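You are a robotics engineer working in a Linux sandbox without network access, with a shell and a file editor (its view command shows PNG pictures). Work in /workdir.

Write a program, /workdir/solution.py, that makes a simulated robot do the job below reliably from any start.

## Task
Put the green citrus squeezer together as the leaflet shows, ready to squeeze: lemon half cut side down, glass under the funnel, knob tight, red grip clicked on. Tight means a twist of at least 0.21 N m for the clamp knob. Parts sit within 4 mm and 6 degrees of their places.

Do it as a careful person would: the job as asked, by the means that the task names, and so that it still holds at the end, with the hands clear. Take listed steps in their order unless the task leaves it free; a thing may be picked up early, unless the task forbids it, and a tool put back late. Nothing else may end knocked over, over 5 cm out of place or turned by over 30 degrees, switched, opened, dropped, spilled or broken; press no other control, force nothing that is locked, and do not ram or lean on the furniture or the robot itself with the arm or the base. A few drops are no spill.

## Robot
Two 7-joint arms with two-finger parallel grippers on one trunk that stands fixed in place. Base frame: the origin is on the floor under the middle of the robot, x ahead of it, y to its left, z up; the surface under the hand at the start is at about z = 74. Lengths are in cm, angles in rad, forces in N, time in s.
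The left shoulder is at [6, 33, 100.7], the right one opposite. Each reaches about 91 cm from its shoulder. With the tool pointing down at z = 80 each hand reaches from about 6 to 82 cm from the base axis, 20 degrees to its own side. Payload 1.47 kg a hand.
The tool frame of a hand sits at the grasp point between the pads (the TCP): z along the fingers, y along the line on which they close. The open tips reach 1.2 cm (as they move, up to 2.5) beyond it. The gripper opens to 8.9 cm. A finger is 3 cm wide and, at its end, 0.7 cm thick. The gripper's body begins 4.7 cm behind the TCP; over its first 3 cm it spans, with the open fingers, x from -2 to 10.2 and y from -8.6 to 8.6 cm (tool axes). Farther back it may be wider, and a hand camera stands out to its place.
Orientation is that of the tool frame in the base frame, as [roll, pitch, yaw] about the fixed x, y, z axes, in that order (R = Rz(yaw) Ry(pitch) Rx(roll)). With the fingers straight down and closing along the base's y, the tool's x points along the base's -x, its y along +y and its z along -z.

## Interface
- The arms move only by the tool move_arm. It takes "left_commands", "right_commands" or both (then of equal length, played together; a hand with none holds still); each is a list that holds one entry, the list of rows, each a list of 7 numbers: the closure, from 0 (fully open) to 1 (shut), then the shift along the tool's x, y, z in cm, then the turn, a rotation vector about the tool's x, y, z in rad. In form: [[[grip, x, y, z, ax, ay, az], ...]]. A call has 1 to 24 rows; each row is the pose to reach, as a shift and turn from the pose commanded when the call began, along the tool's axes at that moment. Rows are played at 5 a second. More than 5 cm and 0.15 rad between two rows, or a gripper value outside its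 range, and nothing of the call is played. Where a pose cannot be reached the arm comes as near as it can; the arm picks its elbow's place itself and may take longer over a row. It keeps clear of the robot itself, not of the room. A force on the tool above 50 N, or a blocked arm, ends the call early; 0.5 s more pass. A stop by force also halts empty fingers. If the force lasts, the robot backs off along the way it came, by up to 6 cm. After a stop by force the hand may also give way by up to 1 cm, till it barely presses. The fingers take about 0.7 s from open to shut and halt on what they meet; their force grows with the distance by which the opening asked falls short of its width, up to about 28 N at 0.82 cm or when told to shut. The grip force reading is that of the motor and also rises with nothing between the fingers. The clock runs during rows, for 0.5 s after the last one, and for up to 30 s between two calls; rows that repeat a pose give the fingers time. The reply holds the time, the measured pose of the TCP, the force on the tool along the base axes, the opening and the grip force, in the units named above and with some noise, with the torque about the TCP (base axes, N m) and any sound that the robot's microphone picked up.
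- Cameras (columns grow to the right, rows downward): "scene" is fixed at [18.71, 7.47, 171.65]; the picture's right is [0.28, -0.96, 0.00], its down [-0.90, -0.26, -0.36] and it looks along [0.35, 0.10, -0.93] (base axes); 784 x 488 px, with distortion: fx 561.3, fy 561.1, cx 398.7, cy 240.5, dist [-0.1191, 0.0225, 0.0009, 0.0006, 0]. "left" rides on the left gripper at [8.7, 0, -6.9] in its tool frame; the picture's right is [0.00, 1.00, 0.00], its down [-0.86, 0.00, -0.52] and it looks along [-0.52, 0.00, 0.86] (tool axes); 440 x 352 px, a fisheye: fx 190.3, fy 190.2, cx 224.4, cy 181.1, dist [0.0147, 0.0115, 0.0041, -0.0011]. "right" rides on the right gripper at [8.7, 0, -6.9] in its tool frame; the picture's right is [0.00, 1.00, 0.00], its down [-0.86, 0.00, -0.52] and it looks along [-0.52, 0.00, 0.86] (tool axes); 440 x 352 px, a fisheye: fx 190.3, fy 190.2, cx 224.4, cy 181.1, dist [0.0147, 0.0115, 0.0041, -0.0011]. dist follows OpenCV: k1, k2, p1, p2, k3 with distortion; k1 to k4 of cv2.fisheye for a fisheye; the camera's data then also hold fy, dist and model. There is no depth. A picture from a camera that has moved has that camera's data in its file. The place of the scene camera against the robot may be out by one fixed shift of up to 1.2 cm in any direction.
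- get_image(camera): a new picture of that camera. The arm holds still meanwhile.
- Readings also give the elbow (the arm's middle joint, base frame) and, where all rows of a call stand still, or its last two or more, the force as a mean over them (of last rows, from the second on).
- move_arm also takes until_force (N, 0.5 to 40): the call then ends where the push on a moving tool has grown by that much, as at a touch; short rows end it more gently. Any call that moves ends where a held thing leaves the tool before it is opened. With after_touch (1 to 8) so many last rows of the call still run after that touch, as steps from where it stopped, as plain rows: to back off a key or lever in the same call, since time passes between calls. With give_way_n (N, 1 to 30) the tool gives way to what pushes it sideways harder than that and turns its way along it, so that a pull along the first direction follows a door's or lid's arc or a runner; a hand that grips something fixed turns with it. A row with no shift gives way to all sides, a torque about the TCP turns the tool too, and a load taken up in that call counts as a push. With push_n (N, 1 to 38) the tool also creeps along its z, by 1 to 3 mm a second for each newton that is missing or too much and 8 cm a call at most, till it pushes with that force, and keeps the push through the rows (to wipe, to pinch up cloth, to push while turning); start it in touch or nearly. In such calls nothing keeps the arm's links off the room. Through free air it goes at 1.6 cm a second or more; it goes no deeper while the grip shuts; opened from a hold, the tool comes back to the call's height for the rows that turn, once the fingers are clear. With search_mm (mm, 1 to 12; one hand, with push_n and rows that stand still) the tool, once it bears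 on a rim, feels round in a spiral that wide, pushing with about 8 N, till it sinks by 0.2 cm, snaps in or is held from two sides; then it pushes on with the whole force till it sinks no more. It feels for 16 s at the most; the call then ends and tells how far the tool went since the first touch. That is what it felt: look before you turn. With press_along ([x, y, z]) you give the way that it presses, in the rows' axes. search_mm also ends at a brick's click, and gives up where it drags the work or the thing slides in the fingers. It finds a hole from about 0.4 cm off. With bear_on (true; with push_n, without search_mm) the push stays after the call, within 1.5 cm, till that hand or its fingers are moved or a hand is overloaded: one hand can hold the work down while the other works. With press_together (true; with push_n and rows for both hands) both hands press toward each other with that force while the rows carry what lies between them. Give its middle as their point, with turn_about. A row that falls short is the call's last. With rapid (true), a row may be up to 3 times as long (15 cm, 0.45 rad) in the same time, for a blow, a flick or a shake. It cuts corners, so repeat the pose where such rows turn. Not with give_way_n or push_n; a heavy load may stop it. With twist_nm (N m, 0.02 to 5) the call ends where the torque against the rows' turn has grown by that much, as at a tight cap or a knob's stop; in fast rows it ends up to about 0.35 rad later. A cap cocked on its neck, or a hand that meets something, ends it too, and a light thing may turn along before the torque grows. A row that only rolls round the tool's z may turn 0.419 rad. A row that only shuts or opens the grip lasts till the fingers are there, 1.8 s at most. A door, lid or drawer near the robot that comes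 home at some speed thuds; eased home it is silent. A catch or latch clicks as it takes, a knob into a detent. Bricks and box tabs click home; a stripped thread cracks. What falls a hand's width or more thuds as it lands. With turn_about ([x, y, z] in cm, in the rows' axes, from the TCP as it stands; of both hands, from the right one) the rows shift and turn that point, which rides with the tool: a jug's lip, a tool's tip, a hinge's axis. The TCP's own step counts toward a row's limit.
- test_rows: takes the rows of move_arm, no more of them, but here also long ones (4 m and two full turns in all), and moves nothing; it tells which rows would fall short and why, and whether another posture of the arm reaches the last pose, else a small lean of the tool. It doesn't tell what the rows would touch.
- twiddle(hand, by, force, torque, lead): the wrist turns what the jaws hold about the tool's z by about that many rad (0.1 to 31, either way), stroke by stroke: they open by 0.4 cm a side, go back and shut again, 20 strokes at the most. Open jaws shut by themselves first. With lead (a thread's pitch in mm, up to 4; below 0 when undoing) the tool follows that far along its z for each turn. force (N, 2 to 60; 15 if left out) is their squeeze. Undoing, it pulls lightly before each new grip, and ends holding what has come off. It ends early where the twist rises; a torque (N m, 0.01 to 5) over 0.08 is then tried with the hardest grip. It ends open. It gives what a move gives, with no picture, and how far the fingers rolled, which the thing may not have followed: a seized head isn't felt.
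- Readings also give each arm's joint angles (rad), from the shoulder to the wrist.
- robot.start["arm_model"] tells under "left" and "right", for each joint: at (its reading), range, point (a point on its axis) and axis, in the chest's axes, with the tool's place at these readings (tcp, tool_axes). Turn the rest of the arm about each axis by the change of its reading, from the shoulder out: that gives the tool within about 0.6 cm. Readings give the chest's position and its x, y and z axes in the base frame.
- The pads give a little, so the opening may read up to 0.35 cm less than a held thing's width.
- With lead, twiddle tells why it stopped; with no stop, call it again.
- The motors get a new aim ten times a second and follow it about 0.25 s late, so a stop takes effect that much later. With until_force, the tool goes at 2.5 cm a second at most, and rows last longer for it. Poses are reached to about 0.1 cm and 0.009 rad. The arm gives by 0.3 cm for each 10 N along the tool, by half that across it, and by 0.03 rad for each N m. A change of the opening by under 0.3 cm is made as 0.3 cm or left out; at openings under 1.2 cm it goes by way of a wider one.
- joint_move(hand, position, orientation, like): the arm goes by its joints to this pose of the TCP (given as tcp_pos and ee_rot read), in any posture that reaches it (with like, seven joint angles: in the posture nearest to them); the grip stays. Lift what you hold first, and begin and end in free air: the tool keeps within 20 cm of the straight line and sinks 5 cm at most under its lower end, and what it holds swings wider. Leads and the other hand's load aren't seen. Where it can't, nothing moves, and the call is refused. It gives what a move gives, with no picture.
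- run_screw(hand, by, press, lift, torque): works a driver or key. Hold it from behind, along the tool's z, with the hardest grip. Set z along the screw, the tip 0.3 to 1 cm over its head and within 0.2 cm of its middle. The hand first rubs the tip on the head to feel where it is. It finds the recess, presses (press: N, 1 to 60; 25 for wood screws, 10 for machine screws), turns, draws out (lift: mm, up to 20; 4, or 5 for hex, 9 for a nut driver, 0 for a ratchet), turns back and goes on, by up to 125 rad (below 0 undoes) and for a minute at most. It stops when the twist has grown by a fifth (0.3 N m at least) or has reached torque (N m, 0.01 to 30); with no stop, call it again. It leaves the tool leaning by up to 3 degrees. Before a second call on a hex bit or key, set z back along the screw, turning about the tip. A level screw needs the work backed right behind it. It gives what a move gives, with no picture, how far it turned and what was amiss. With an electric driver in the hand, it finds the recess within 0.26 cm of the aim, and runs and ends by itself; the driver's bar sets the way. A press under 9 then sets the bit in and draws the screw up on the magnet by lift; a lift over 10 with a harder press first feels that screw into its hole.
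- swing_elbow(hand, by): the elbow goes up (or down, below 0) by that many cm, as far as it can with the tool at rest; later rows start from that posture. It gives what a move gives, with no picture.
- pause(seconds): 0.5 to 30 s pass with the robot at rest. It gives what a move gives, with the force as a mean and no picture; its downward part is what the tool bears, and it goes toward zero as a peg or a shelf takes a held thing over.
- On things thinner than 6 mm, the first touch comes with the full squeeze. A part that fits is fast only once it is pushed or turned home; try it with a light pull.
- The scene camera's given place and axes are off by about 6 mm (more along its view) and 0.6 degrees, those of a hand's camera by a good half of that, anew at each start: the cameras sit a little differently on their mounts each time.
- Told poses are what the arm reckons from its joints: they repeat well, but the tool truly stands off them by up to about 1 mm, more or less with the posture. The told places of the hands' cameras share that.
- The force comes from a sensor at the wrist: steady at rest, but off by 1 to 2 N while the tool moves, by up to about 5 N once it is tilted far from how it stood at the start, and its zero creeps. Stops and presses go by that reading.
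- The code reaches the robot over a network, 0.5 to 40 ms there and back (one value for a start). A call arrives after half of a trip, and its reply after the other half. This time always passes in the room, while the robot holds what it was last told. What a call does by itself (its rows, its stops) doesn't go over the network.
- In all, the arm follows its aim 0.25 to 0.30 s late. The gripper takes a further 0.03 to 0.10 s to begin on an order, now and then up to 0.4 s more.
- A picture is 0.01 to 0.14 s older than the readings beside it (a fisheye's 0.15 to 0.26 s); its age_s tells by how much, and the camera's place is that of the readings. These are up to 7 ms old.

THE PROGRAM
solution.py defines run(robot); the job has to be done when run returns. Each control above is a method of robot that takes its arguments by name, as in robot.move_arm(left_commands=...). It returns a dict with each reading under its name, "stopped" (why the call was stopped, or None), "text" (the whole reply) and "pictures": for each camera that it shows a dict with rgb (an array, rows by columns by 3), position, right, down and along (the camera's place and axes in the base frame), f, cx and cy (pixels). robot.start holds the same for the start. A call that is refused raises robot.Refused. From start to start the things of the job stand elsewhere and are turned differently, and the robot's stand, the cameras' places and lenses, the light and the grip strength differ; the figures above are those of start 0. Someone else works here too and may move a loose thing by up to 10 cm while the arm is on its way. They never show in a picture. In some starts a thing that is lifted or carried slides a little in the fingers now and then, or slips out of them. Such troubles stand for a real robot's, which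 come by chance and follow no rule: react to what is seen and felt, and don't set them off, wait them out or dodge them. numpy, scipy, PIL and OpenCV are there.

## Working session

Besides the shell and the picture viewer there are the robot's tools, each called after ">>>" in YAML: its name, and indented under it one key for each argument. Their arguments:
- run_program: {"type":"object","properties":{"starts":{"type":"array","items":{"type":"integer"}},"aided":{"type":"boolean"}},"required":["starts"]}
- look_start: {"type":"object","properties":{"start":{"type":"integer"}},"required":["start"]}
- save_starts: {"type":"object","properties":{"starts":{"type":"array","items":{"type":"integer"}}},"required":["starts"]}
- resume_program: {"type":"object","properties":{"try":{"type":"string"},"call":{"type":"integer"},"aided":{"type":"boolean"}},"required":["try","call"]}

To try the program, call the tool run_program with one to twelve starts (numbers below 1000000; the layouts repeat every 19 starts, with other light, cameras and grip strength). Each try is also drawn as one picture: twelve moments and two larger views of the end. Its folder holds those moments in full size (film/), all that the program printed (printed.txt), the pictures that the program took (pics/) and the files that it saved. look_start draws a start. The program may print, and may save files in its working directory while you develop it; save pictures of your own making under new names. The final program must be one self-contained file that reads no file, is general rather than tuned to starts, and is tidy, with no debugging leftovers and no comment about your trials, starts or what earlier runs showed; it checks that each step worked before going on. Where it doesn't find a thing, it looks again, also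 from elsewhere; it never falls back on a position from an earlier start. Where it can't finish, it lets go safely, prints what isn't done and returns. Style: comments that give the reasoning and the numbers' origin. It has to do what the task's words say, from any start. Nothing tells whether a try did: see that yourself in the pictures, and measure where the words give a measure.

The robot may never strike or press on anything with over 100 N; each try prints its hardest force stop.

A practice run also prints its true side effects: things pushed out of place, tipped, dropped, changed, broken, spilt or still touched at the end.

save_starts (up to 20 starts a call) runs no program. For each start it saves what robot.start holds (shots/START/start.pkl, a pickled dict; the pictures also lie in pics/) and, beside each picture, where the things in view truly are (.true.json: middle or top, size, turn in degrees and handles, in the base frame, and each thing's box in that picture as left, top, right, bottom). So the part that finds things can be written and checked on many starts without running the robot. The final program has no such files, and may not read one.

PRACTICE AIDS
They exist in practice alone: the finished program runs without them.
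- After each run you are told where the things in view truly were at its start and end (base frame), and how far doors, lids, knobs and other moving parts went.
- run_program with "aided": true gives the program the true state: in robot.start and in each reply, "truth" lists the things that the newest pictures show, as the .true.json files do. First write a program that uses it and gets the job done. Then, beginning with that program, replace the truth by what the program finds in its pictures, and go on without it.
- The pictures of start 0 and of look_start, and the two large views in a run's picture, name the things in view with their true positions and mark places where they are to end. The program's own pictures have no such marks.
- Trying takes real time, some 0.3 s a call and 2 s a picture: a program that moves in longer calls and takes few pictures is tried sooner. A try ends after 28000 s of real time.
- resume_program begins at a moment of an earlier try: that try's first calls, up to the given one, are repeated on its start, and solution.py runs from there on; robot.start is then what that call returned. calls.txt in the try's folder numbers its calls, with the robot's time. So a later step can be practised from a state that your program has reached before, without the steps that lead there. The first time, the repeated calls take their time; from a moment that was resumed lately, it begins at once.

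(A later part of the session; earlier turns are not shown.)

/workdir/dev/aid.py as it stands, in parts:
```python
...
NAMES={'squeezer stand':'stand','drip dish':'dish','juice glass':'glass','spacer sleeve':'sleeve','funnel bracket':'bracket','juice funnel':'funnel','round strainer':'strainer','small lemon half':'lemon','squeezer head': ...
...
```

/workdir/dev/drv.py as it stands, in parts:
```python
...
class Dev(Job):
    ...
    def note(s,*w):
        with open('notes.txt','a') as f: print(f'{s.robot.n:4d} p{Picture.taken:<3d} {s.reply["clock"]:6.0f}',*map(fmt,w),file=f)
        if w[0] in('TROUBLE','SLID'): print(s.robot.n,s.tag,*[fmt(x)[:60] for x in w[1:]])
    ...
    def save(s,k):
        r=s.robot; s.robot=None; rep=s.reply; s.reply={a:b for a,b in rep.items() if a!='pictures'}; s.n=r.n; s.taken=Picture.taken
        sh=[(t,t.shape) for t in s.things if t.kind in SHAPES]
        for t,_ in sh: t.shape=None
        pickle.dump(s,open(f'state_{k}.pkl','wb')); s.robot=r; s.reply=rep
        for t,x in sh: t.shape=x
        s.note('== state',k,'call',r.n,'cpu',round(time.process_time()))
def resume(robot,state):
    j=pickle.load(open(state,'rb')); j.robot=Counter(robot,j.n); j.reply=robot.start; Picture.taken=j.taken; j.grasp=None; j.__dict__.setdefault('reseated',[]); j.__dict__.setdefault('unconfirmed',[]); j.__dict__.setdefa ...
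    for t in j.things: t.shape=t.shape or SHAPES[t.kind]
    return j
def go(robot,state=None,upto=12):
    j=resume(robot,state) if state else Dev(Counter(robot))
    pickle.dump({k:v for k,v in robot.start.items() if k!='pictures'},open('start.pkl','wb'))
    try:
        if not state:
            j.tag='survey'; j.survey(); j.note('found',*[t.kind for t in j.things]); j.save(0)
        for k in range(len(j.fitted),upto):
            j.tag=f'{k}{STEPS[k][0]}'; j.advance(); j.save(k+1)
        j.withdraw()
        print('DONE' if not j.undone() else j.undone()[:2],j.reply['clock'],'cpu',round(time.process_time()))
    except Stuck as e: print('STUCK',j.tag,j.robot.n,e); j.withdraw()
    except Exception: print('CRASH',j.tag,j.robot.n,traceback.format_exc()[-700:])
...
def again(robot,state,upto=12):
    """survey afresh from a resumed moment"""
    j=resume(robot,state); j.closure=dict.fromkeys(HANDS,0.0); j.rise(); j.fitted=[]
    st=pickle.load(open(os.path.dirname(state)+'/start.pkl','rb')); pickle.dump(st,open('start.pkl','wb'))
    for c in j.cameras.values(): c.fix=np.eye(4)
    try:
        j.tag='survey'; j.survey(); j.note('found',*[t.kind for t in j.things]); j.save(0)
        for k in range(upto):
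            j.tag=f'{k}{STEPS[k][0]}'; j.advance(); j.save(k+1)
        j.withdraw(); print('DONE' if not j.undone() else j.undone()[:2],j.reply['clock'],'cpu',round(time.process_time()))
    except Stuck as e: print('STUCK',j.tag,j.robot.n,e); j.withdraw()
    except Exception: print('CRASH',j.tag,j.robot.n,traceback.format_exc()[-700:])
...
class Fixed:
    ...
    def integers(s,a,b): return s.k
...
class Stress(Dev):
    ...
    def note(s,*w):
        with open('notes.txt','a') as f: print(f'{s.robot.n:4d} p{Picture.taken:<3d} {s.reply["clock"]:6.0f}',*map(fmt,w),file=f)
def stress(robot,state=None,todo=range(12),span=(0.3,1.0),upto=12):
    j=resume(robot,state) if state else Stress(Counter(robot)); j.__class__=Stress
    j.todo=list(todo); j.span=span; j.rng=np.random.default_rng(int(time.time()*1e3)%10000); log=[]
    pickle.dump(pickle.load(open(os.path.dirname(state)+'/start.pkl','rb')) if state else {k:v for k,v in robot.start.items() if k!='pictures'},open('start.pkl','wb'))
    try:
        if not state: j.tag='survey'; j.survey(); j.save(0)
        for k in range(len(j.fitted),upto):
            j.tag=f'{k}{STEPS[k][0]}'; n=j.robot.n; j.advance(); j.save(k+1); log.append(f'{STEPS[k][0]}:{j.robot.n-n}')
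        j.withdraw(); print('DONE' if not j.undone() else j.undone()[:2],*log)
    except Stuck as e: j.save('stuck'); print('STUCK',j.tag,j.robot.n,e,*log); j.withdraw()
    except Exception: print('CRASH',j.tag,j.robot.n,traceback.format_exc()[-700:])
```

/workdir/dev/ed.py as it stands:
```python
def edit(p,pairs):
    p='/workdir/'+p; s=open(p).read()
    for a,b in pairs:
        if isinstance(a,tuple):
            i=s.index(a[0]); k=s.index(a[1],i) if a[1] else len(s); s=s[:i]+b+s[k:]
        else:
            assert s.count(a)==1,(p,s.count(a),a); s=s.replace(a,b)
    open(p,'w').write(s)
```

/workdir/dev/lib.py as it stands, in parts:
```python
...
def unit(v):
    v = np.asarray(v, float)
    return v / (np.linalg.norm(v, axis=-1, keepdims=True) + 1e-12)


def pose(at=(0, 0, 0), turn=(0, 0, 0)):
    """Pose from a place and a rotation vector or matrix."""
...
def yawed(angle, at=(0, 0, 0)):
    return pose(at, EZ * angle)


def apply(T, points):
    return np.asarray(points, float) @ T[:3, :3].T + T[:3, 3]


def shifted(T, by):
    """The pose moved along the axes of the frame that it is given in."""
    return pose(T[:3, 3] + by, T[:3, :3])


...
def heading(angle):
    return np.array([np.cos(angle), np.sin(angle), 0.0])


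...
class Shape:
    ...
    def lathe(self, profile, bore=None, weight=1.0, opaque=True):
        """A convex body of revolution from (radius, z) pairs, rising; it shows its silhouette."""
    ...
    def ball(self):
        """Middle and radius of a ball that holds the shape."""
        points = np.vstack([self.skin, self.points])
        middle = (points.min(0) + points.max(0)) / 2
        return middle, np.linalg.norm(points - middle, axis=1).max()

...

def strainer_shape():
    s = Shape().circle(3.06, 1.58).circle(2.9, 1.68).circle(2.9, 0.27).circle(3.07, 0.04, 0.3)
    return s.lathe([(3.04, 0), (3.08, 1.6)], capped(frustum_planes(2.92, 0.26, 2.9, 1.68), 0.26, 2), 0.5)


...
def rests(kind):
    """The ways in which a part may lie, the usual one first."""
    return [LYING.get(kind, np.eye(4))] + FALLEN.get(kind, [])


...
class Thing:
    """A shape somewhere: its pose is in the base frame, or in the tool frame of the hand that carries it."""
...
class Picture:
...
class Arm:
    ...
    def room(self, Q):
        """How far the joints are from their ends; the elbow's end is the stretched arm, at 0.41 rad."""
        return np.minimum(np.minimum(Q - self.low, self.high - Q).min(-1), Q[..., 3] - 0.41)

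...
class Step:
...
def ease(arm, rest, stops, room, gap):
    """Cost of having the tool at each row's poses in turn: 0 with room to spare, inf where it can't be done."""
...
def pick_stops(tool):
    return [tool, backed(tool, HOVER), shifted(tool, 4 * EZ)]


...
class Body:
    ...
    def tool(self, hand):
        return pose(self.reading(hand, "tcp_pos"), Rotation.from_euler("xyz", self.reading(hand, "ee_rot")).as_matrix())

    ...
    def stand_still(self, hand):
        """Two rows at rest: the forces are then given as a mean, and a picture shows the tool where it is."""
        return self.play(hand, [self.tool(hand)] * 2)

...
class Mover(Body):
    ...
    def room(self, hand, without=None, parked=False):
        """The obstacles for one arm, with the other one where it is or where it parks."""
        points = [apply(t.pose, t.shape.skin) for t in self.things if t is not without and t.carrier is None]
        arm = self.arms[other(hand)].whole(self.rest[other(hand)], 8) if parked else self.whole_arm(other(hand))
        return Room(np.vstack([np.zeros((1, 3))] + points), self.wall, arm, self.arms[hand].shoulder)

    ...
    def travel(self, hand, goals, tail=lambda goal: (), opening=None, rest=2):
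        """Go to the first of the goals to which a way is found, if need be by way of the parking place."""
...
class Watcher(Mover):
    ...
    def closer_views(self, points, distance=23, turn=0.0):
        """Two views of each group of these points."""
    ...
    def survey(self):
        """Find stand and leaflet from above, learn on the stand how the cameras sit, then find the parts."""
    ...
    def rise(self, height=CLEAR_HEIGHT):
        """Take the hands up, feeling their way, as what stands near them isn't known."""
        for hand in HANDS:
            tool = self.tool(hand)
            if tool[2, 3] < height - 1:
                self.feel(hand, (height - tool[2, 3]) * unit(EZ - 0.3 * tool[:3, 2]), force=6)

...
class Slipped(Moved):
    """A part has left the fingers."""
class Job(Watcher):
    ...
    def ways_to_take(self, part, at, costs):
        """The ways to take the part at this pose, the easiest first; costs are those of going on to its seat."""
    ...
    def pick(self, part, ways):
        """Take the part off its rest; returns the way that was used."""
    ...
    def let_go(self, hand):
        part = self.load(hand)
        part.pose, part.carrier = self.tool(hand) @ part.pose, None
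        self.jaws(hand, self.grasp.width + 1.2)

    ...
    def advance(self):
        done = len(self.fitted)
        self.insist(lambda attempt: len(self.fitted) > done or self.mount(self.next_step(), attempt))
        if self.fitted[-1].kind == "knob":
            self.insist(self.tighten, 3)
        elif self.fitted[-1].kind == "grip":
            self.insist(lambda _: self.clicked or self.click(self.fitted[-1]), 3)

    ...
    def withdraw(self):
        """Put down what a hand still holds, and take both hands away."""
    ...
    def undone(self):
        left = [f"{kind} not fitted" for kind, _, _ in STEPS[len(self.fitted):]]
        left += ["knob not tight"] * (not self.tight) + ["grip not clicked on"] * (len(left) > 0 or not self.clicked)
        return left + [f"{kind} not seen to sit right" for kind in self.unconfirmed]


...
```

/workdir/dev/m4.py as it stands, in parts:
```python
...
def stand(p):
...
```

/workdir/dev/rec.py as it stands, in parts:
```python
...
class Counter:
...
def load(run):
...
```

View /workdir/dev/mont.png

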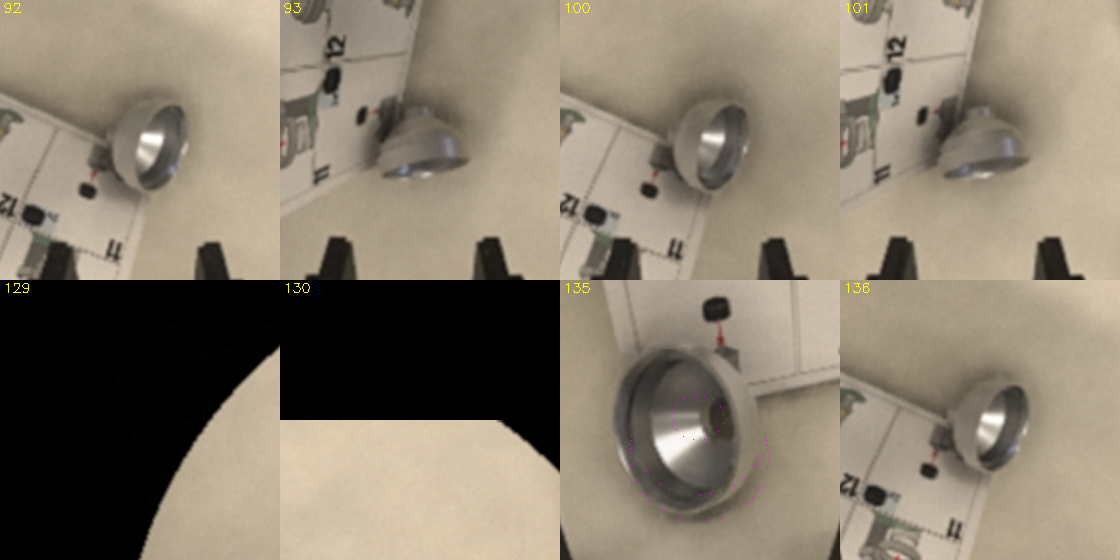

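```bash
cd /workdir && cat src/80_mover.py src/60_body.py; sed -n '/^class Room/,$p' src/50_arm.py | head -70
```

```text
# ---------------------------------------------------------------- getting about

def view_pose(target, distance, azimuth, tilt):
    """The tool pose whose camera sees the target 9 degrees above the picture's middle, clear of the fingers."""
    R = pointing(azimuth, tilt)
    along = R @ CAMERA_MOUNT[:3, :3] @ unit([0, -0.16, 1])
    return pose(target - along * distance - R @ CAMERA_MOUNT[:3, 3], R)


REST = np.array([0, -0.26, 0, 2.04, 0, 1.35, 0])  # elbow up, fingers down: the arms' posture at the start
CLEAR_HEIGHT = TABLE + 30  # a TCP this high passes over stand and leaflet


class Mover(Body):
    """Moves the hands round what is known to stand on the table."""

    def __init__(self, robot):
        super().__init__(robot)
        self.things = []
        self.wall = 92.0  # the nearest that the room's wall is taken to be until the leaflet has been found
        self.parks = {h: [pose((36, 50 * side(h), TABLE + 34), pointing(a * side(h), 0)) for a in (-1, 2, -2, 3)]
                      for h in HANDS}
        self.rest = {h: self.arms[h].solve(self.parks[h][0][None], REST)[0][0] for h in HANDS}

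    def load(self, hand):
        return next((t for t in self.things if t.carrier == hand), None)

    def room(self, hand, without=None, parked=False):
        """The obstacles for one arm, with the other one where it is or where it parks."""
        points = [apply(t.pose, t.shape.skin) for t in self.things if t is not without and t.carrier is None]
        arm = self.arms[other(hand)].whole(self.rest[other(hand)], 8) if parked else self.whole_arm(other(hand))
        return Room(np.vstack([np.zeros((1, 3))] + points), self.wall, arm, self.arms[hand].shoulder)

    def route_to(self, hand, goal, tail, room, gap):
        return plan_route(self.arms[hand], self.joints(hand), self.tool(hand), goal, room, gap, self.load(hand), tail)

    def drive(self, hand, path, room, opening=None, rest=0):
        """Play a planned path, at half speed where the hand is near a thing or low enough to meet an unseen one."""
        arm, gap, load = self.arms[hand], self.gap(hand), self.load(hand)
        joints, _, clear = follow(arm, self.joints(hand)[None], [path], room, gap, load)
        middles, radii, _ = arm.balls(joints[0], gap, load)
        slow = (clear[0] < 2.5) | ((middles[..., 2] - radii).min(1) < TABLE + 10)
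        rows = [T for a, b, gently in zip([self.tool(hand)] + path, path, slow)
                for T in straight(a, b, 1.6 if gently else 4, 0.08 if gently else 0.14)]
        return self.play(hand, rows + rows[-1:] * rest, opening)

    def travel(self, hand, goals, tail=lambda goal: (), opening=None, rest=2):
        """Go to the first of the goals to which a way is found, if need be by way of the parking place."""
        gap = max(self.gap(hand), opening or 0)
        for detour in (True,) if bent_back(self.joints(hand)) and not self.load(hand) else (False, True):
            if detour:
                self.park(hand, afresh=True)
            room = self.room(hand)
            for goal in goals:
                path = self.route_to(hand, goal, tail(goal), room, gap)
                if path is not None:
                    if self.drive(hand, path, room, opening, rest):
                        self.give_way(hand)
                        raise Stuck(f"the {hand} hand met something on its way")
                    return goal
        raise NoWay(f"no way for the {hand} hand")

    def give_way(self, hand):
        """After an unforeseen touch: 3 cm along the push, and upward."""
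        force = self.reading(hand, "contact_force")
        self.line(hand, shifted(self.tool(hand), 2 * unit(force) * (np.linalg.norm(force) > 4) + EZ), 0.8)

    def parked(self, hand):
        return np.linalg.norm(self.tool(hand)[:3, 3] - self.parks[hand][0][:3, 3]) < 1.5

    def park(self, hand, afresh=False):
        """Take a hand out of the other's way; afresh also undoes what the elbow has drifted."""
        for _ in range(6):
            bent = bent_back(self.joints(hand))
            if self.parked(hand) and not bent:
                break
            room = self.room(hand)
            paths = (self.route_to(hand, goal, (), room, self.gap(hand)) for goal in self.parks[hand])
            path = (bent and self.unbending(hand, room)) or next(filter(None, paths), None)
            if path is None:
                self.feel(hand, 3 * EZ - 3 * self.tool(hand)[:3, 2])  # out of the corner that it is in
            elif self.drive(hand, path, room):
                self.give_way(hand)
        if not self.parked(hand):
            raise Stuck(f"the {hand} hand can't leave the table")
        if np.abs(self.joints(hand) - self.rest[hand])[:6].max() > (0.3 if afresh else 0.7):
            goal = self.parks[hand][0]
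            try:
                self.do("joint_move", hand=hand, position=goal[:3, 3].tolist(), like=self.rest[hand].tolist(),
                        orientation=Rotation.from_matrix(goal[:3, :3]).as_euler("xyz").tolist())
            except NoWay:
                self.note("REFUSED", self.joints(hand))
                pass  # the posture that the arm has will do

    def unbending(self, hand, room):
        """A path to the parking place for a wrist that is bent back: right through its straight posture, then round.

        Where that would meet something, some of the upper joints go to their rest first.
        """
        arm, here, rest = self.arms[hand], self.joints(hand), self.rest[hand]
        for first in ([1, 3], [], [1], [0, 1, 2, 3]):
            via = np.where(np.isin(range(7), first), rest, here)
            stops = [here, via, np.r_[via[:5], 0.8, via[6]], rest]
            way = [np.linspace(a, b, 2 + int(np.linalg.norm(b - a) / 0.08))[1:] for a, b in zip(stops, stops[1:])]
            path = list(arm.forward(np.vstack(way))[2])
            joints, _, clear = follow(arm, here[None], [path], room, self.gap(hand), self.load(hand))
            if clear.min() > np.clip(clear[0, 0] - 0.1, 1, 2) and not bent_back(joints[0, -1]):
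                return path
        return None

    def radial(self, hand, point):
        x, y = np.asarray(point)[:2] - self.arms[hand].shoulder[:2]
        return np.arctan2(y, x)

    def views(self, hand, target, distance, azimuth, tilt, margin=2.0):
        """Poses for a look at the target that the arm can take, the nearest to the wished one first."""
        arm, room = self.arms[hand], self.room(hand, parked=True)
        options = np.array(list(product((0, 4, 9), np.arange(-6, 7) * 0.25, (0, -0.2, 0.2, -0.4, 0.4))))
        poses = np.array([view_pose(target, distance + d, azimuth + a, tilt + t) for d, a, t in options])
        Q, error = arm.solve(poses, self.rest[hand])
        cost = np.abs(options) @ (0.15, 1.5, 2) + 2 * (1 - np.minimum(arm.room(Q) / 0.5, 1)) ** 2
        good = np.flatnonzero((error < 0.1) & (arm.room(Q) > 0.15))
        if len(good):
            good = good[room.clearance(*arm.balls(Q[good], FULL_GAP, self.load(hand))) > margin]
        return list(poses[good[np.argsort(cost[good])][:4]])

    def look(self, hand, target, distance, azimuth, tilt, margin=2.0):
        """A picture of the target from about there, in a list; none where the arm can't get there."""
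        goals = self.views(hand, target, distance, azimuth, tilt, margin)
        if not goals:
            return []
        self.park(other(hand))
        try:
            self.travel(hand, goals)
        except Stuck:
            return []
        return [self.snap(hand)]


# ---------------------------------------------------------------- the robot

class Stuck(Exception):
    """A step can't be done as things are."""


class NoWay(Stuck):
    """No path was found; nothing has been touched."""


class Body:
    """The robot's controls in terms of poses in the base frame, and its newest readings."""

    def __init__(self, robot):
        self.robot, self.reply = robot, robot.start
        self.arms = {hand: Arm(robot.start, hand) for hand in HANDS}
        self.cameras = {hand: Camera(hand) for hand in HANDS}
        self.closure = dict.fromkeys(HANDS, 0.0)
        self.sounds = []

    def do(self, control, **arguments):
        try:
            self.reply = getattr(self.robot, control)(**arguments)
        except self.robot.Refused as refusal:
            raise NoWay(f"{control} was refused: {refusal}") from None
        if self.reply.get("heard"):
            self.sounds.append(str(self.reply["heard"]))
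        return self.reply

    def reading(self, hand, name):
        return np.array(self.reply[f"{hand}_{name}"], float)

    def tool(self, hand):
        return pose(self.reading(hand, "tcp_pos"), Rotation.from_euler("xyz", self.reading(hand, "ee_rot")).as_matrix())

    def gap(self, hand):
        return max(0.0, float(self.reading(hand, "finger_gap")))

    def joints(self, hand):
        return self.reading(hand, "joint angles")

    def whole_arm(self, hand):
        return self.arms[hand].whole(self.joints(hand), self.gap(hand))

    def play(self, hand, poses, opening=None, **options):
        """Take the tool through the poses; returns why it was stopped, or None."""
        if opening is not None:
            self.closure[hand] = float(np.clip(1 - opening / FULL_GAP, 0, 1))
        poses = list(poses)
        while poses:
            here = self.tool(hand)
            poses = straight(here, poses[0], 4.5, 0.14) + poses[1:]
            steps = np.array([np.r_[T[:3, 3], rotvec(T[:3, :3])] for T in (inv(here) @ T for T in poses[:24])])
            # Far from a call's first pose the rotation vectors spread: begin anew before they pass the limit.
            wide = np.flatnonzero(np.linalg.norm(np.diff(steps[:, 3:], axis=0), axis=1) > 0.148)
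            count = wide[0] + 1 if len(wide) else len(steps)
            rows = [[self.closure[hand], *map(float, step)] for step in steps[:count]]
            if self.do("move_arm", **{f"{hand}_commands": [rows]}, **options)["stopped"]:
                return self.reply["stopped"]
            poses = poses[count:]
        return None

    def line(self, hand, goal, step=ROW_SHIFT, rest=0, **options):
        """Go straight to the goal in rows of that step, and stand there for some rows more."""
        return self.play(hand, straight(self.tool(hand), goal, step) + [goal] * rest, **options)

    def feel(self, hand, way, enough=0.15, force=4.0):
        """Go slowly along the way until something is met; returns the distance that is left.

        A stop takes effect a row late: rows of 2.5 mm keep what that adds under 20 N, and they are half as long over
        the last stretch, where a touch is expected and is enough. Before that a stop counts only when it repeats,
        as the force reading wanders while the tool moves.
        """
        end, left = self.tool(hand)[:3, 3] + way, np.linalg.norm(way)
        for attempt in range(10):
            here, near, goal = (shifted(self.tool(hand), far * unit(way)) for far in (0, max(left - enough, 0), left))
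            stopped = self.play(hand, straight(here, near, 0.25) + straight(near, goal, 0.125), until_force=force)
            before, left = left, (end - self.tool(hand)[:3, 3]) @ unit(way)
            if not stopped or left < enough or (attempt and before - left < 0.15):
                break
        return left

    def settle(self, hand, goal):
        """Go to the goal, and once more for what the arm fell short."""
        return self.line(hand, goal, 1.2) or self.line(hand, goal)

    def jaws(self, hand, opening):
        return self.play(hand, [self.tool(hand)], opening)

    def stand_still(self, hand):
        """Two rows at rest: the forces are then given as a mean, and a picture shows the tool where it is."""
        return self.play(hand, [self.tool(hand)] * 2)

    def snap(self, name):
        data = self.robot.get_image(camera=name)["pictures"][name]
        return Picture(data, self.cameras[name], {h: self.tool(h) for h in HANDS}, {h: self.gap(h) for h in HANDS},
                       {h: self.whole_arm(h) for h in HANDS})
class Room:
    """What an arm must keep clear of: skin points, the table, the wall behind it, and the robot itself."""

    def __init__(self, points, wall, other_arm, shoulder):
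        self.tree, self.wall, self.shoulder = cKDTree(points), wall, shoulder
        self.other = other_arm[other_arm[:, 3] > 2]

    def clearance(self, middles, radii, hand_count):
        gaps = np.empty(middles.shape[:2])
        for group in (radii < 1, (radii >= 1) & (radii < 3), radii >= 3):
            far = radii[group].max() + 3
            distance = self.tree.query(middles[:, group], distance_upper_bound=far)[0]
            gaps[:, group] = np.minimum(distance, far)
        gaps = np.minimum(gaps, self.wall - middles[..., 0]) - radii
        # The table's height is well known, so fingertips and load may come close to it.
        above = middles[..., 2] - TABLE - radii
        gaps = np.minimum(gaps, np.where(radii < 1, np.maximum(above, 12 * above), above))
        large = radii > 2
        robot = np.linalg.norm(middles[:, large, None] - self.other[:, :3], axis=3) - self.other[:, 3]
        # The robot keeps some 3 cm from itself; the arm's own foot and shoulder are 9 cm thick.
        own = middles[:, :hand_count + 1] - self.shoulder
        own[..., 2] = np.maximum(own[..., 2] - 4, 0)
        own = np.linalg.norm(own, axis=2) - radii[:hand_count + 1] - 9
        return np.min([gaps.min(1), (robot.min(2) - radii[large]).min(1) - 3, own.min(1) - 1], 0).clip(max=3)


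def straight(a, b, shift=ROW_SHIFT, turn=ROW_TURN):
    """Poses from a (left out) to b along a straight line."""
    d, w = b[:3, 3] - a[:3, 3], rotvec(b[:3, :3] @ a[:3, :3].T)
    n = int(max(1, np.ceil(np.linalg.norm(d) / shift - 1e-6), np.ceil(np.linalg.norm(w) / turn - 1e-6)))
    return [pose(a[:3, 3] + f * d, pose(turn=f * w)[:3, :3] @ a[:3, :3]) for f in np.arange(1, n + 1) / n]


def turnings(a, b):
    """Ways to turn from a to b, as (angle, function of 0..1): either way round the upright or the tool's axis."""
    Ra, Rb, ways = a[:3, :3], b[:3, :3], []
    lean = swing(Ra[:, 2], Rb[:, 2])
    roll = yaw_of((pose(turn=lean)[:3, :3] @ Ra).T @ Rb)
    tip = swing(EZ, Ra @ Rb.T @ EZ) * -1
    spin = yaw_of(Rb @ (pose(turn=tip)[:3, :3] @ Ra).T)
    for extra in (0, 2 * np.pi):
        r, s = roll - np.copysign(extra, roll), spin - np.copysign(extra, spin)
        ways.append((np.linalg.norm(tip) + abs(s), lambda f, s=s: (yawed(f * s) @ pose(turn=f * tip))[:3, :3] @ Ra))
        if min(-Ra[2, 2], -Rb[2, 2]) < 0.99:
            ways.append((np.linalg.norm(lean) + abs(r) + 0.5,
                         lambda f, r=r: pose(turn=f * lean)[:3, :3] @ Ra @ yawed(f * r)[:3, :3]))
    return ways


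def route(a, b, vias, turning):
    """Poses from a to b through the points vias; the tool turns between the first and the last of them."""
    angle, turned = turning
    line = np.array(vias, float)
    far = np.r_[0, np.cumsum(np.linalg.norm(np.diff(line, axis=0), axis=1) + 1e-6)]
    n = int(max(1, np.ceil(far[-1] / ROW_SHIFT), np.ceil(angle / ROW_TURN)))
    middle = [pose([np.interp(f * far[-1], far, column) for column in line.T], turned(f)) for f in np.arange(n + 1) / n]
    first = straight(a, middle[0]) if np.linalg.norm(line[0] - a[:3, 3]) > 0.01 else []
    last = straight(middle[-1], b) if np.linalg.norm(line[-1] - b[:3, 3]) > 0.01 else []
    return first + middle[1:] + last


def via_choices(a, b):
    """Batches of waypoints: the direct line, then over things, then round them nearer the robot, then anywhere."""
    p, q = a[:3, 3], b[:3, 3]

    def at(point, z):
        return np.r_[point[:2], max(point[2], TABLE + z)]

    yield [[p, q], [p + 3 * EZ, q + 3 * EZ], [p - 6 * a[:3, 2], q - 6 * b[:3, 2]]]
    heights = (12, 19, 27, 33, 40)
```

```bash
cd /workdir && cat >> dev/drv.py <<'E'
class Lodger(Stress):
    """lets each part go from a small height over the foot's edge, the foot, or a loose neighbour"""
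    def drive(s,*a,**k): return Dev.drive(s,*a,**k)
    def spots_for(s,p):
        r=p.shape.ball[1]; out=[]
        plate=apply(s.stand.pose,SILHOUETTES['stand'].points); plate=plate[np.abs(plate[:,2]-TABLE-1.33)<0.02]; mid=plate.mean(0)
        near=[t for t in s.loose if t is not p and t.kind in('dish','strainer','bracket','knob','rod','grip','lemon','head','sleeve')]
        for _ in range(40):
            if s.rng.random()<s.foot or not near:
                e=plate[s.rng.integers(len(plate))]; out.append(e+unit(e-mid)*r*s.rng.uniform(-0.7,0.6))
            else:
                t=near[s.rng.integers(len(near))]; sk=apply(t.pose,t.shape.skin); sk=sk[sk[:,2]<TABLE+3]; d=heading(s.rng.uniform(0,7)); e=sk[(sk@d).argmax()]
                out.append(np.r_[(e+d*r*s.rng.uniform(0.2,0.7))[:2],min(sk[:,2].max(),TABLE+2.5)])
        return out
    def insert(s,step):
        if len(s.fitted) not in s.todo: return Dev.insert(s,step)
        s.todo.remove(len(s.fitted)); p=step.part; h=p.carrier; room=s.room(h,parked=True); goals=[]
        for place in s.spots_for(p):
            lies=rests(p.kind)[0]; centred=pose(-apply(lies,p.shape.ball[0])*(1,1,0))
            tools=[yawed(k*np.pi/6,place+EZ*s.rng.uniform(0.7,1.5))@centred@lies@inv(p.pose) for k in s.rng.permutation(12)]
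            c=ease(s.arms[h],s.rest[h],[pick_stops(t) for t in tools],room,s.grasp.opening)
            for t,x in zip(tools,c):
                if x<5 and room.tree.query(apply(t@p.pose,p.shape.skin))[0].min()>0.5: goals.append(t); break
            if len(goals)>4: break
        s.travel(h,goals); s.note('DROP',p.kind,apply(inv(s.stand.pose),s.tool(h)[:3,3])); s.let_go(h); s.stand_still(h); raise Slipped([p])
def lodge(robot,state=None,todo=range(12),upto=12,foot=0.65):
    j=resume(robot,state) if state else Lodger(Counter(robot)); j.__class__=Lodger
    j.todo=list(todo); j.foot=foot; j.rng=np.random.default_rng(int(time.time()*1e3)%10000); log=[]
    pickle.dump(pickle.load(open(os.path.dirname(state)+'/start.pkl','rb')) if state else {k:v for k,v in robot.start.items() if k!='pictures'},open('start.pkl','wb'))
    try:
        if not state: j.tag='survey'; j.survey(); j.save(0)
        for k in range(len(j.fitted),upto):
            j.tag=f'{k}{STEPS[k][0]}'; n=j.robot.n; j.advance(); j.save(k+1); log.append(f'{STEPS[k][0]}:{j.robot.n-n}')
        j.withdraw(); print('DONE' if not j.undone() else j.undone()[:2],*log)
    except Stuck as e: j.save('stuck'); print('STUCK',j.tag,j.robot.n,e,*log); j.withdraw()
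    except Exception: print('CRASH',j.tag,j.robot.n,traceback.format_exc()[-700:])
def gather(robot,count=7):
    """puts parts in awkward places and only records views of them"""
    j=Lodger(Counter(robot)); j.foot=0.6; j.rng=np.random.default_rng(int(time.time()*1e3)%10000)
    pickle.dump({k:v for k,v in robot.start.items() if k!='pictures'},open('start.pkl','wb'))
    j.tag='survey'; j.survey(); j.save(0); cases=[]
    kinds=['lemon']+list(j.rng.permutation(['dish','glass','sleeve','bracket','funnel','strainer','knob','rod','grip','head','bracket']))
    for kind in list(dict.fromkeys(kinds))[:count]:
        j.tag='drop '+kind
        try:
            part=[t for t in j.loose if t.kind==kind][0]; j.todo=[0]
            j.pick(part,j.ways_to_take(part,part.pose,{h:np.zeros(len(GRASPS[kind])) for h in HANDS})[:8])
            j.insert(Step(part,j.stand,np.eye(4)))
        except Slipped:
            j.rise(TABLE+14); j.things.remove(part); at=part.middle; n=Picture.taken
            views=list(j.closer_views([at],30))+list(j.closer_views([at],25,-1.6))
            tr=min((t for t in robot.truth if NAMES.get(t['name'])==kind),key=lambda t:np.linalg.norm(np.array(t['centre'])-at)) if hasattr(robot,'truth') else min((t for t in j.robot.truth if NAMES.get(t['name'])==kind),key=lambda t:np.linalg.norm(np.array(t['centre'])-at))
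            cases.append((kind,list(range(n+1,Picture.taken+1)),tr)); pickle.dump(cases,open('cases.pkl','wb')); print(kind,round(tr['centre'][2]-74,1),tr['tilt'],end='; ')
            part.pose=shifted(part.pose,np.array(tr['centre'])-part.middle); j.things.append(Thing('other',part.pose,shape=Shape().lathe([(part.shape.ball[1],0),(part.shape.ball[1],part.shape.ball[0][2]*2+1)],weight=0)))
            j.things[-1].pose=pose(np.r_[tr['centre'][:2],TABLE]); j.things[-1].shape.points=np.zeros((1,3)); j.things[-1].kind='leaflet'
        except Exception as e:
            print(kind,'ERR',repr(e)[:60],end='; ')
            if any(j.load(h) for h in HANDS): break
    j.withdraw()
E
cat dev/rec.py | head -40
cat > solution.py <<'E'
import os
os.environ['OMP_NUM_THREADS']=os.environ['OPENBLAS_NUM_THREADS']='1'
import sys; sys.path.insert(0,'/workdir/dev')
from drv import *
def run(robot): gather(robot)
E
python3 -c "import solution"
```

```text
from aid import *
class Counter:
    def __init__(s,r,n=0): s.r=r; s.n=n; s.start=r.start; s.Refused=r.Refused; s.truth=r.start.get('truth'); s.real=0
    def __getattr__(s,k):
        f=getattr(s.r,k)
        def g(**a):
            s.n+=1; t=time.time(); x=f(**a); s.real+=time.time()-t
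            if 'truth' in x and k=='get_image': s.truth=x['truth']
            return x
        return g
def entry(b,p,tag=''):
    return dict(tag=tag,cam=p.camera.name,pic=p.data,read={k:v for k,v in b.reply.items() if k not in('pictures','arm_model','text','truth')},truth=b.robot.truth,things=[(t.kind,t.pose.copy(),t.carrier) for t in b.things if t.kind in SHAPES])
def load(run):
    d=pickle.load(open(f'/workdir/runs/{run}/log.pkl','rb'))
    class R: start=d['start']
    b=Mover(R); P=[]
    for e in [e for e in d['log'] if e['cam']!='scene']:
        b.reply=e['read']
        p=Picture(e['pic'],b.cameras[e['cam']],{h:b.tool(h) for h in HANDS},{h:b.gap(h) for h in HANDS},{h:b.whole_arm(h) for h in HANDS})
        p.tag=e['tag']; p.truth=e['truth']; p.read=e['read']; p.things=[Thing(*t) for t in e['things']]; p.extra=e.get('extra'); P.append(p)
    b.truth=[]
    for t in [t for p in P for t in p.truth or []]:
        if not any(u['name']==t['name'] and np.linalg.norm(np.subtract(u['centre'],t['centre']))<1 for u in b.truth): b.truth.append(t)
    return b,P
SURVEY=['021_start0','021_start1']+[f'022_start{s}' for s in range(21,33)]+[f'023_start{s}' for s in range(33,38)]
```

>>> run_program:
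  starts: [200,201,202,203,204,205]
  aided: true

```text
start 200: the program ran to its end; ended at 199 s after 77 calls; force stops 0; side effects: none; picture: runs/080_start200/film.png
truly, at the start (base frame, cm): squeezer stand middle [57.8, -0.5, 85.8], turned -90.0 degrees; drip dish middle [36.9, 18.1, 74.7], turned 149.0 degrees; juice glass middle [36.0, 28.0, 76.8], turned -3.0 degrees; spacer sleeve middle [58.6, 10.1, 76.4], turned -49.0 degrees; spacer sleeve middle [69.3, 12.1, 76.4], turned -23.0 degrees; funnel bracket middle [59.8, 31.4, 74.9], turned -82.0 degrees; juice funnel middle [54.5, 18.6, 76.2], turned 13.0 degrees; round strainer middle [42.4, -12.6, 74.8], turned 180.0 degrees; small lemon half middle [42.4, -24.1, 75.7], turned -34.0 degrees; squeezer head middle [54.0, -17.9, 78.1], turned -112.0 degrees; lever rod middle [68.5, -24.2, 74.7], turned 86.0 degrees; clamp knob middle [55.3, -29.1, 75.0], turned 169.0 degrees; lever grip middle [39.2, -0.2, 75.2], turned 70.0 degrees; crank knob middle [41.2, 45.5, 75.6], turned -90.0 degrees; crown nut middle [50.2, 45.5, 74.8], turned -90.0 degrees; thumb nut middle [50.2, 52.0, 74.6], turned -90.0 degrees
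truly, at the end (base frame, cm): squeezer stand middle [57.8, -0.5, 85.8], turned -90.0 degrees; drip dish middle [36.9, 18.1, 74.7], turned 149.0 degrees; juice glass middle [36.0, 28.0, 76.8], turned -3.0 degrees; spacer sleeve middle [58.6, 10.1, 76.4], turned -49.0 degrees; spacer sleeve middle [69.3, 12.1, 76.4], turned -23.0 degrees; funnel bracket middle [59.8, 31.4, 74.9], turned -82.0 degrees; juice funnel middle [54.5, 18.6, 76.2], turned 13.0 degrees; round strainer middle [42.4, -12.6, 74.8], turned 180.0 degrees; small lemon half middle [44.0, -28.0, 75.7], turned -79.0 degrees; squeezer head middle [54.0, -17.9, 78.1], turned -112.0 degrees; lever rod middle [68.5, -24.2, 74.7], turned 86.0 degrees; clamp knob middle [55.3, -29.1, 75.0], turned 169.0 degrees; lever grip middle [39.2, -0.2, 75.2], turned 70.0 degrees; mill paddle middle [40.2, 56.0, 78.7], turned -90.0 degrees; crank knob middle [41.2, 45.5, 75.6], turned -90.0 degrees; thumb nut middle [50.2, 52.0, 74.6], turned -90.0 degrees
/workdir/dev/drv.py:192: RuntimeWarning: Mean of empty slice.
  plate=apply(s.stand.pose,SILHOUETTES['stand'].points); plate=plate[np.abs(plate[:,2]-TABLE-1.33)<0.02]; mid=plate.mean(0)
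  ret = um.true_divide(
lemon ERR ValueError('high <= 0');

start 201: the program ran to its end; ended at 239 s after 84 calls; force stops 0; side effects: none; picture: runs/080_start201/film.png
truly, at the start (base frame, cm): squeezer stand middle [50.5, 7.8, 85.8], turned -83.0 degrees; drip dish middle [39.5, 20.8, 74.7], turned 75.0 degrees; juice glass middle [36.1, 36.7, 76.8], turned 166.0 degrees; spacer sleeve middle [38.8, -0.8, 76.4], turned 98.0 degrees; spacer sleeve middle [53.2, 29.0, 76.4], turned -43.0 degrees; funnel bracket middle [66.4, 33.6, 74.9], turned 129.0 degrees; juice funnel middle [66.6, 14.4, 76.2], turned 85.0 degrees; round strainer middle [45.7, -6.6, 74.8], turned -94.0 degrees; small lemon half middle [56.6, -21.0, 75.7], turned -48.0 degrees; squeezer head middle [57.8, -9.2, 78.1], turned 122.0 degrees; lever rod middle [66.5, -26.0, 74.7], turned 92.0 degrees; clamp knob middle [45.7, -15.1, 75.0], turned 113.0 degrees; lever grip middle [34.6, -16.0, 75.2], turned -173.0 degrees; crank knob middle [41.2, 50.5, 75.6], turned -90.0 degrees
truly, at the end (base frame, cm): squeezer stand middle [50.5, 7.8, 85.8], turned -83.0 degrees; drip dish middle [39.5, 20.8, 74.7], turned 75.0 degrees; juice glass middle [36.1, 36.7, 76.8], turned 166.0 degrees; spacer sleeve middle [38.8, -0.8, 76.4], turned 98.0 degrees; spacer sleeve middle [53.2, 29.0, 76.4], turned -43.0 degrees; funnel bracket middle [66.4, 33.6, 74.9], turned 129.0 degrees; juice funnel middle [66.6, 14.4, 76.2], turned 85.0 degrees; round strainer middle [45.7, -6.6, 74.8], turned -94.0 degrees; small lemon half middle [52.1, -25.9, 75.7], turned 42.0 degrees; squeezer head middle [57.8, -9.2, 78.1], turned 122.0 degrees; lever rod middle [66.5, -26.0, 74.7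], turned 92.0 degrees; clamp knob middle [45.7, -15.1, 75.0], turned 113.0 degrees; lever grip middle [34.6, -16.0, 75.2], turned -173.0 degrees; crank knob middle [41.2, 50.5, 75.6], turned -90.0 degrees; mill paddle middle [40.2, 61.0, 78.7], turned -90.0 degrees; crown nut middle [50.2, 50.5, 74.8], turned -90.0 degrees
/workdir/dev/drv.py:192: RuntimeWarning: Mean of empty slice.
  plate=apply(s.stand.pose,SILHOUETTES['stand'].points); plate=plate[np.abs(plate[:,2]-TABLE-1.33)<0.02]; mid=plate.mean(0)
  ret = um.true_divide(
lemon ERR ValueError('high <= 0');

start 202: the program ran to its end; ended at 227 s after 92 calls; force stops 0; side effects: none; picture: runs/080_start202/film.png
truly, at the start (base frame, cm): squeezer stand middle [49.3, -8.6, 85.8], turned -101.0 degrees; drip dish middle [64.7, 0.7, 74.7], turned 78.0 degrees; juice glass middle [43.6, 25.3, 76.8], turned 89.0 degrees; spacer sleeve middle [71.4, 1.7, 76.4], turned -4.0 degrees; spacer sleeve middle [36.8, 25.1, 76.4], turned 135.0 degrees; funnel bracket middle [58.8, 33.7, 74.9], turned -47.0 degrees; juice funnel middle [64.4, 11.5, 76.2], turned 76.0 degrees; round strainer middle [75.8, -26.4, 74.8], turned -128.0 degrees; small lemon half middle [45.5, -30.9, 75.7], turned -66.0 degrees; squeezer head middle [48.2, 9.4, 78.1], turned 96.0 degrees; lever rod middle [64.0, -26.7, 74.7], turned 128.0 degrees; clamp knob middle [71.8, -34.1, 75.0], turned -87.0 degrees; lever grip middle [70.9, -16.0, 75.2], turned 66.0 degrees; crank knob middle [46.2, 45.5, 75.6], turned -90.0 degrees; crown nut middle [55.2, 45.5, 74.8], turned -90.0 degrees; cup deck middle [60.7, -75.8, 75.7], turned -90.0 degrees
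truly, at the end (base frame, cm): squeezer stand middle [49.3, -8.6, 85.8], turned -101.0 degrees; drip dish middle [64.7, 0.7, 74.7], turned 78.0 degrees; juice glass middle [43.6, 25.3, 76.8], turned 89.0 degrees; spacer sleeve middle [71.4, 1.7, 76.4], turned -4.0 degrees; spacer sleeve middle [36.8, 25.1, 76.4], turned 135.0 degrees; funnel bracket middle [58.8, 33.7, 74.9], turned -47.0 degrees; juice funnel middle [64.4, 11.5, 76.2], turned 76.0 degrees; round strainer middle [75.8, -26.4, 74.8], turned -128.0 degrees; small lemon half middle [52.0, -30.0, 75.7], turned -96.0 degrees; squeezer head middle [48.2, 9.4, 78.1], turned 96.0 degrees; lever rod middle [64.0, -26.7, 74.7], turned 128.0 degrees; clamp knob middle [71.8, -34.1, 75.0], turned -87.0 degrees; lever grip middle [70.9, -16.0, 75.2], turned 66.0 degrees; mill paddle middle [45.2, 56.0, 78.7], turned -90.0 degrees; crank knob middle [46.2, 45.5, 75.6], turned -90.0 degrees; thumb nut middle [55.2, 52.0, 74.6], turned -90.0 degrees
/workdir/dev/drv.py:192: RuntimeWarning: Mean of empty slice.
  plate=apply(s.stand.pose,SILHOUETTES['stand'].points); plate=plate[np.abs(plate[:,2]-TABLE-1.33)<0.02]; mid=plate.mean(0)
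  ret = um.true_divide(
lemon ERR ValueError('high <= 0');

start 203: the program crashed; ended at 260 s after 92 calls; force stops 0; side effects: none; picture: runs/080_start203/film.png
truly, at the start (base frame, cm): squeezer stand middle [56.0, 15.8, 85.8], turned 93.0 degrees; drip dish middle [37.1, 30.5, 74.7], turned 167.0 degrees; juice glass middle [41.4, 45.6, 76.8], turned 123.0 degrees; spacer sleeve middle [68.8, 15.0, 76.4], turned -42.0 degrees; spacer sleeve middle [44.8, 31.2, 76.4], turned 61.0 degrees; funnel bracket middle [66.2, 43.6, 74.9], turned 114.0 degrees; juice funnel middle [63.9, 30.6, 76.2], turned -130.0 degrees; round strainer middle [41.6, 20.3, 74.8], turned -148.0 degrees; small lemon half middle [36.5, -8.6, 75.7], turned 119.0 degrees; squeezer head middle [47.4, -23.8, 78.1], turned 167.0 degrees; lever rod middle [62.2, -3.5, 74.7], turned 103.0 degrees; clamp knob middle [37.9, 0.8, 75.0], turned -112.0 degrees; lever grip middle [69.2, -2.4, 75.2], turned 177.0 degrees; citrus squeezer leaflet middle [83.9, 14.2, 87.3], turned -89.0 degrees
truly, at the end (base frame, cm): squeezer stand middle [56.0, 15.8, 85.8], turned 93.0 degrees; drip dish middle [37.1, 30.5, 74.7], turned 167.0 degrees; juice glass middle [41.4, 45.6, 76.8], turned 123.0 degrees; spacer sleeve middle [68.8, 15.0, 76.4], turned -42.0 degrees; spacer sleeve middle [44.8, 31.2, 76.4], turned 61.0 degrees; funnel bracket middle [66.2, 43.6, 74.9], turned 114.0 degrees; juice funnel middle [63.9, 30.6, 76.2], turned -130.0 degrees; round strainer middle [41.6, 20.3, 74.8], turned -148.0 degrees; small lemon half middle [43.1, 15.5, 76.6], turned -168.0 degrees; squeezer head middle [47.4, -23.8, 78.1], turned 167.0 degrees; lever rod middle [62.2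, -3.5, 74.7], turned 103.0 degrees; clamp knob middle [37.9, 0.8, 75.0], turned -112.0 degrees; lever grip middle [69.2, -2.4, 75.2], turned 177.0 degrees; cup deck middle [55.7, -60.8, 75.7], turned -90.0 degrees; citrus squeezer leaflet middle [83.9, 14.2, 87.3], turned -89.0 degrees
Traceback (most recent call last):
  File "/workdir/dev/drv.py", line 234, in gather
    j.insert(Step(part,j.stand,np.eye(4)))
    ~~~~~~~~^^^^^^^^^^^^^^^^^^^^^^^^^^^^^^
  File "/workdir/dev/drv.py", line 211, in insert
    s.travel(h,goals); s.note('DROP',p.kind,apply(inv(s.stand.pose),s.tool(h)[:3,3])); s.let_go(h); s.stand_still(h); raise Slipped([p])
                                                                                                                      ^^^^^^^^^^^^^^^^^^
lib.Slipped: the lemon not where expected

During handling of the above exception, another exception occurred:

Traceback (most recent call last):
  File "solution.py", line 5, in run
    def run(robot): gather(robot)
                    ~~~~~~^^^^^^^
  File "/workdir/dev/drv.py", line 238, in gather
    tr=min((t for t in robot.truth if NAMES.get(t['name'])==kind),key=lambda t:np.linalg.norm(np.array(t['centre'])-at)) if hasattr(robot,'truth') else min((t for t in j.robot.truth if NAMES.get(t['name'])==kind),key=lambda t:np.linalg.norm(np.array(t['centre'])-at))
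                       ^^^^^^^^^^^
TypeError: 'function' object is not iterable

start 204: the program ran to its end; ended at 222 s after 80 calls; force stops 0; side effects: none; picture: runs/080_start204/film.png
truly, at the start (base frame, cm): squeezer stand middle [66.8, 4.4, 85.8], turned -97.0 degrees; drip dish middle [47.0, 16.0, 74.7], turned -110.0 degrees; juice glass middle [36.1, 32.1, 76.8], turned -49.0 degrees; spacer sleeve middle [48.8, 8.0, 76.4], turned 166.0 degrees; spacer sleeve middle [54.7, -0.5, 76.4], turned 71.0 degrees; funnel bracket middle [50.1, 29.6, 74.9], turned 58.0 degrees; juice funnel middle [35.5, 16.8, 76.2], turned -147.0 degrees; round strainer middle [67.8, -9.9, 74.8], turned -92.0 degrees; small lemon half middle [51.9, -21.2, 75.7], turned 121.0 degrees; squeezer head middle [45.9, -10.7, 78.1], turned 116.0 degrees; lever rod middle [61.3, -23.1, 74.7], turned 70.0 degrees; clamp knob middle [46.4, 0.7, 75.0], turned 47.0 degrees; lever grip middle [43.1, -20.0, 75.2], turned -45.0 degrees; crank knob middle [41.2, 50.5, 75.6], turned -90.0 degrees
truly, at the end (base frame, cm): squeezer stand middle [66.8, 4.4, 85.8], turned -97.0 degrees; drip dish middle [47.0, 16.0, 74.7], turned -110.0 degrees; juice glass middle [36.1, 32.1, 76.8], turned -49.0 degrees; spacer sleeve middle [48.8, 8.0, 76.4], turned 166.0 degrees; spacer sleeve middle [54.7, -0.5, 76.4], turned 71.0 degrees; funnel bracket middle [50.1, 29.6, 74.9], turned 58.0 degrees; juice funnel middle [35.5, 16.8, 76.2], turned -147.0 degrees; round strainer middle [67.8, -9.9, 74.8], turned -92.0 degrees; small lemon half middle [52.0, -42.0, 75.7], turned -179.0 degrees; squeezer head middle [45.9, -10.7, 78.1], turned 116.0 degrees; lever rod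 middle [61.3, -23.1, 74.7], turned 70.0 degrees; clamp knob middle [46.4, 0.7, 75.0], turned 47.0 degrees; lever grip middle [43.1, -20.0, 75.2], turned -45.0 degrees; crank knob middle [41.2, 50.5, 75.6], turned -90.0 degrees; mill paddle middle [40.2, 61.0, 78.7], turned -90.0 degrees; crown nut middle [50.2, 50.5, 74.8], turned -90.0 degrees
/workdir/dev/drv.py:192: RuntimeWarning: Mean of empty slice.
  plate=apply(s.stand.pose,SILHOUETTES['stand'].points); plate=plate[np.abs(plate[:,2]-TABLE-1.33)<0.02]; mid=plate.mean(0)
  ret = um.true_divide(
lemon ERR ValueError('high <= 0');

start 205: the program ran to its end; ended at 188 s after 71 calls; force stops 0; side effects: none; picture: runs/080_start205/film.png
truly, at the start (base frame, cm): squeezer stand middle [65.6, -5.0, 85.8], turned -160.0 degrees; drip dish middle [57.2, 9.8, 74.7], turned 3.0 degrees; juice glass middle [47.9, 17.4, 76.8], turned -167.0 degrees; spacer sleeve middle [47.9, -13.6, 76.4], turned -174.0 degrees; spacer sleeve middle [49.6, 33.0, 76.4], turned 1.0 degrees; funnel bracket middle [61.2, 30.9, 74.9], turned 55.0 degrees; juice funnel middle [70.6, 10.6, 76.2], turned -79.0 degrees; round strainer middle [65.8, -25.6, 74.8], turned 132.0 degrees; small lemon half middle [47.4, -1.8, 75.7], turned -3.0 degrees; squeezer head middle [47.5, -25.9, 78.1], turned 170.0 degrees; lever rod middle [73.6, -24.5, 74.7], turned 84.0 degrees; clamp knob middle [56.4, -18.5, 75.0], turned -165.0 degrees; lever grip middle [38.5, -27.1, 75.2], turned -1.0 degrees
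truly, at the end (base frame, cm): squeezer stand middle [65.6, -5.0, 85.8], turned -160.0 degrees; drip dish middle [57.2, 9.8, 74.7], turned 3.0 degrees; juice glass middle [47.9, 17.4, 76.8], turned -167.0 degrees; spacer sleeve middle [47.9, -13.6, 76.4], turned -174.0 degrees; spacer sleeve middle [49.6, 33.0, 76.4], turned 1.0 degrees; funnel bracket middle [61.2, 30.9, 74.9], turned 55.0 degrees; juice funnel middle [70.6, 10.6, 76.2], turned -79.0 degrees; round strainer middle [65.8, -25.6, 74.8], turned 132.0 degrees; small lemon half middle [47.9, -2.0, 75.7], turned 57.0 degrees; squeezer head middle [47.5, -25.9, 78.1], turned 170.0 degrees; lever rod middle [73.6, -24.5, 74.7], turned 84.0 degrees; clamp knob middle [56.4, -18.5, 75.0], turned -165.0 degrees; lever grip middle [38.5, -27.1, 75.2], turned -1.0 degrees; mill paddle middle [45.2, 56.0, 78.7], turned -90.0 degrees; crank knob middle [46.2, 45.5, 75.6], turned -90.0 degrees; thumb nut middle [55.2, 52.0, 74.6], turned -90.0 degrees
/workdir/dev/drv.py:192: RuntimeWarning: Mean of empty slice.
  plate=apply(s.stand.pose,SILHOUETTES['stand'].points); plate=plate[np.abs(plate[:,2]-TABLE-1.33)<0.02]; mid=plate.mean(0)
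  ret = um.true_divide(
lemon ERR ValueError('high <= 0');
```

```bash
cd /workdir && python3 - <<'E'
import sys; sys.path.insert(0,'dev')
from ed import edit
edit('dev/drv.py',[("plate=apply(s.stand.pose,SILHOUETTES['stand'].points); plate=plate[np.abs(plate[:,2]-TABLE-1.33)<0.02]; mid=plate.mean(0)","plate=SILHOUETTES['stand'].points; plate=apply(s.stand.pose,plate[np.abs(plate[:,2]-1.33)<0.02]); mid=plate.mean(0)"),
("tr=min((t for t in robot.truth if NAMES.get(t['name'])==kind),key=lambda t:np.linalg.norm(np.array(t['centre'])-at)) if hasattr(robot,'truth') else min(","tr=min(")])
E
python3 -c "import solution"
```

```text
(no output)
```

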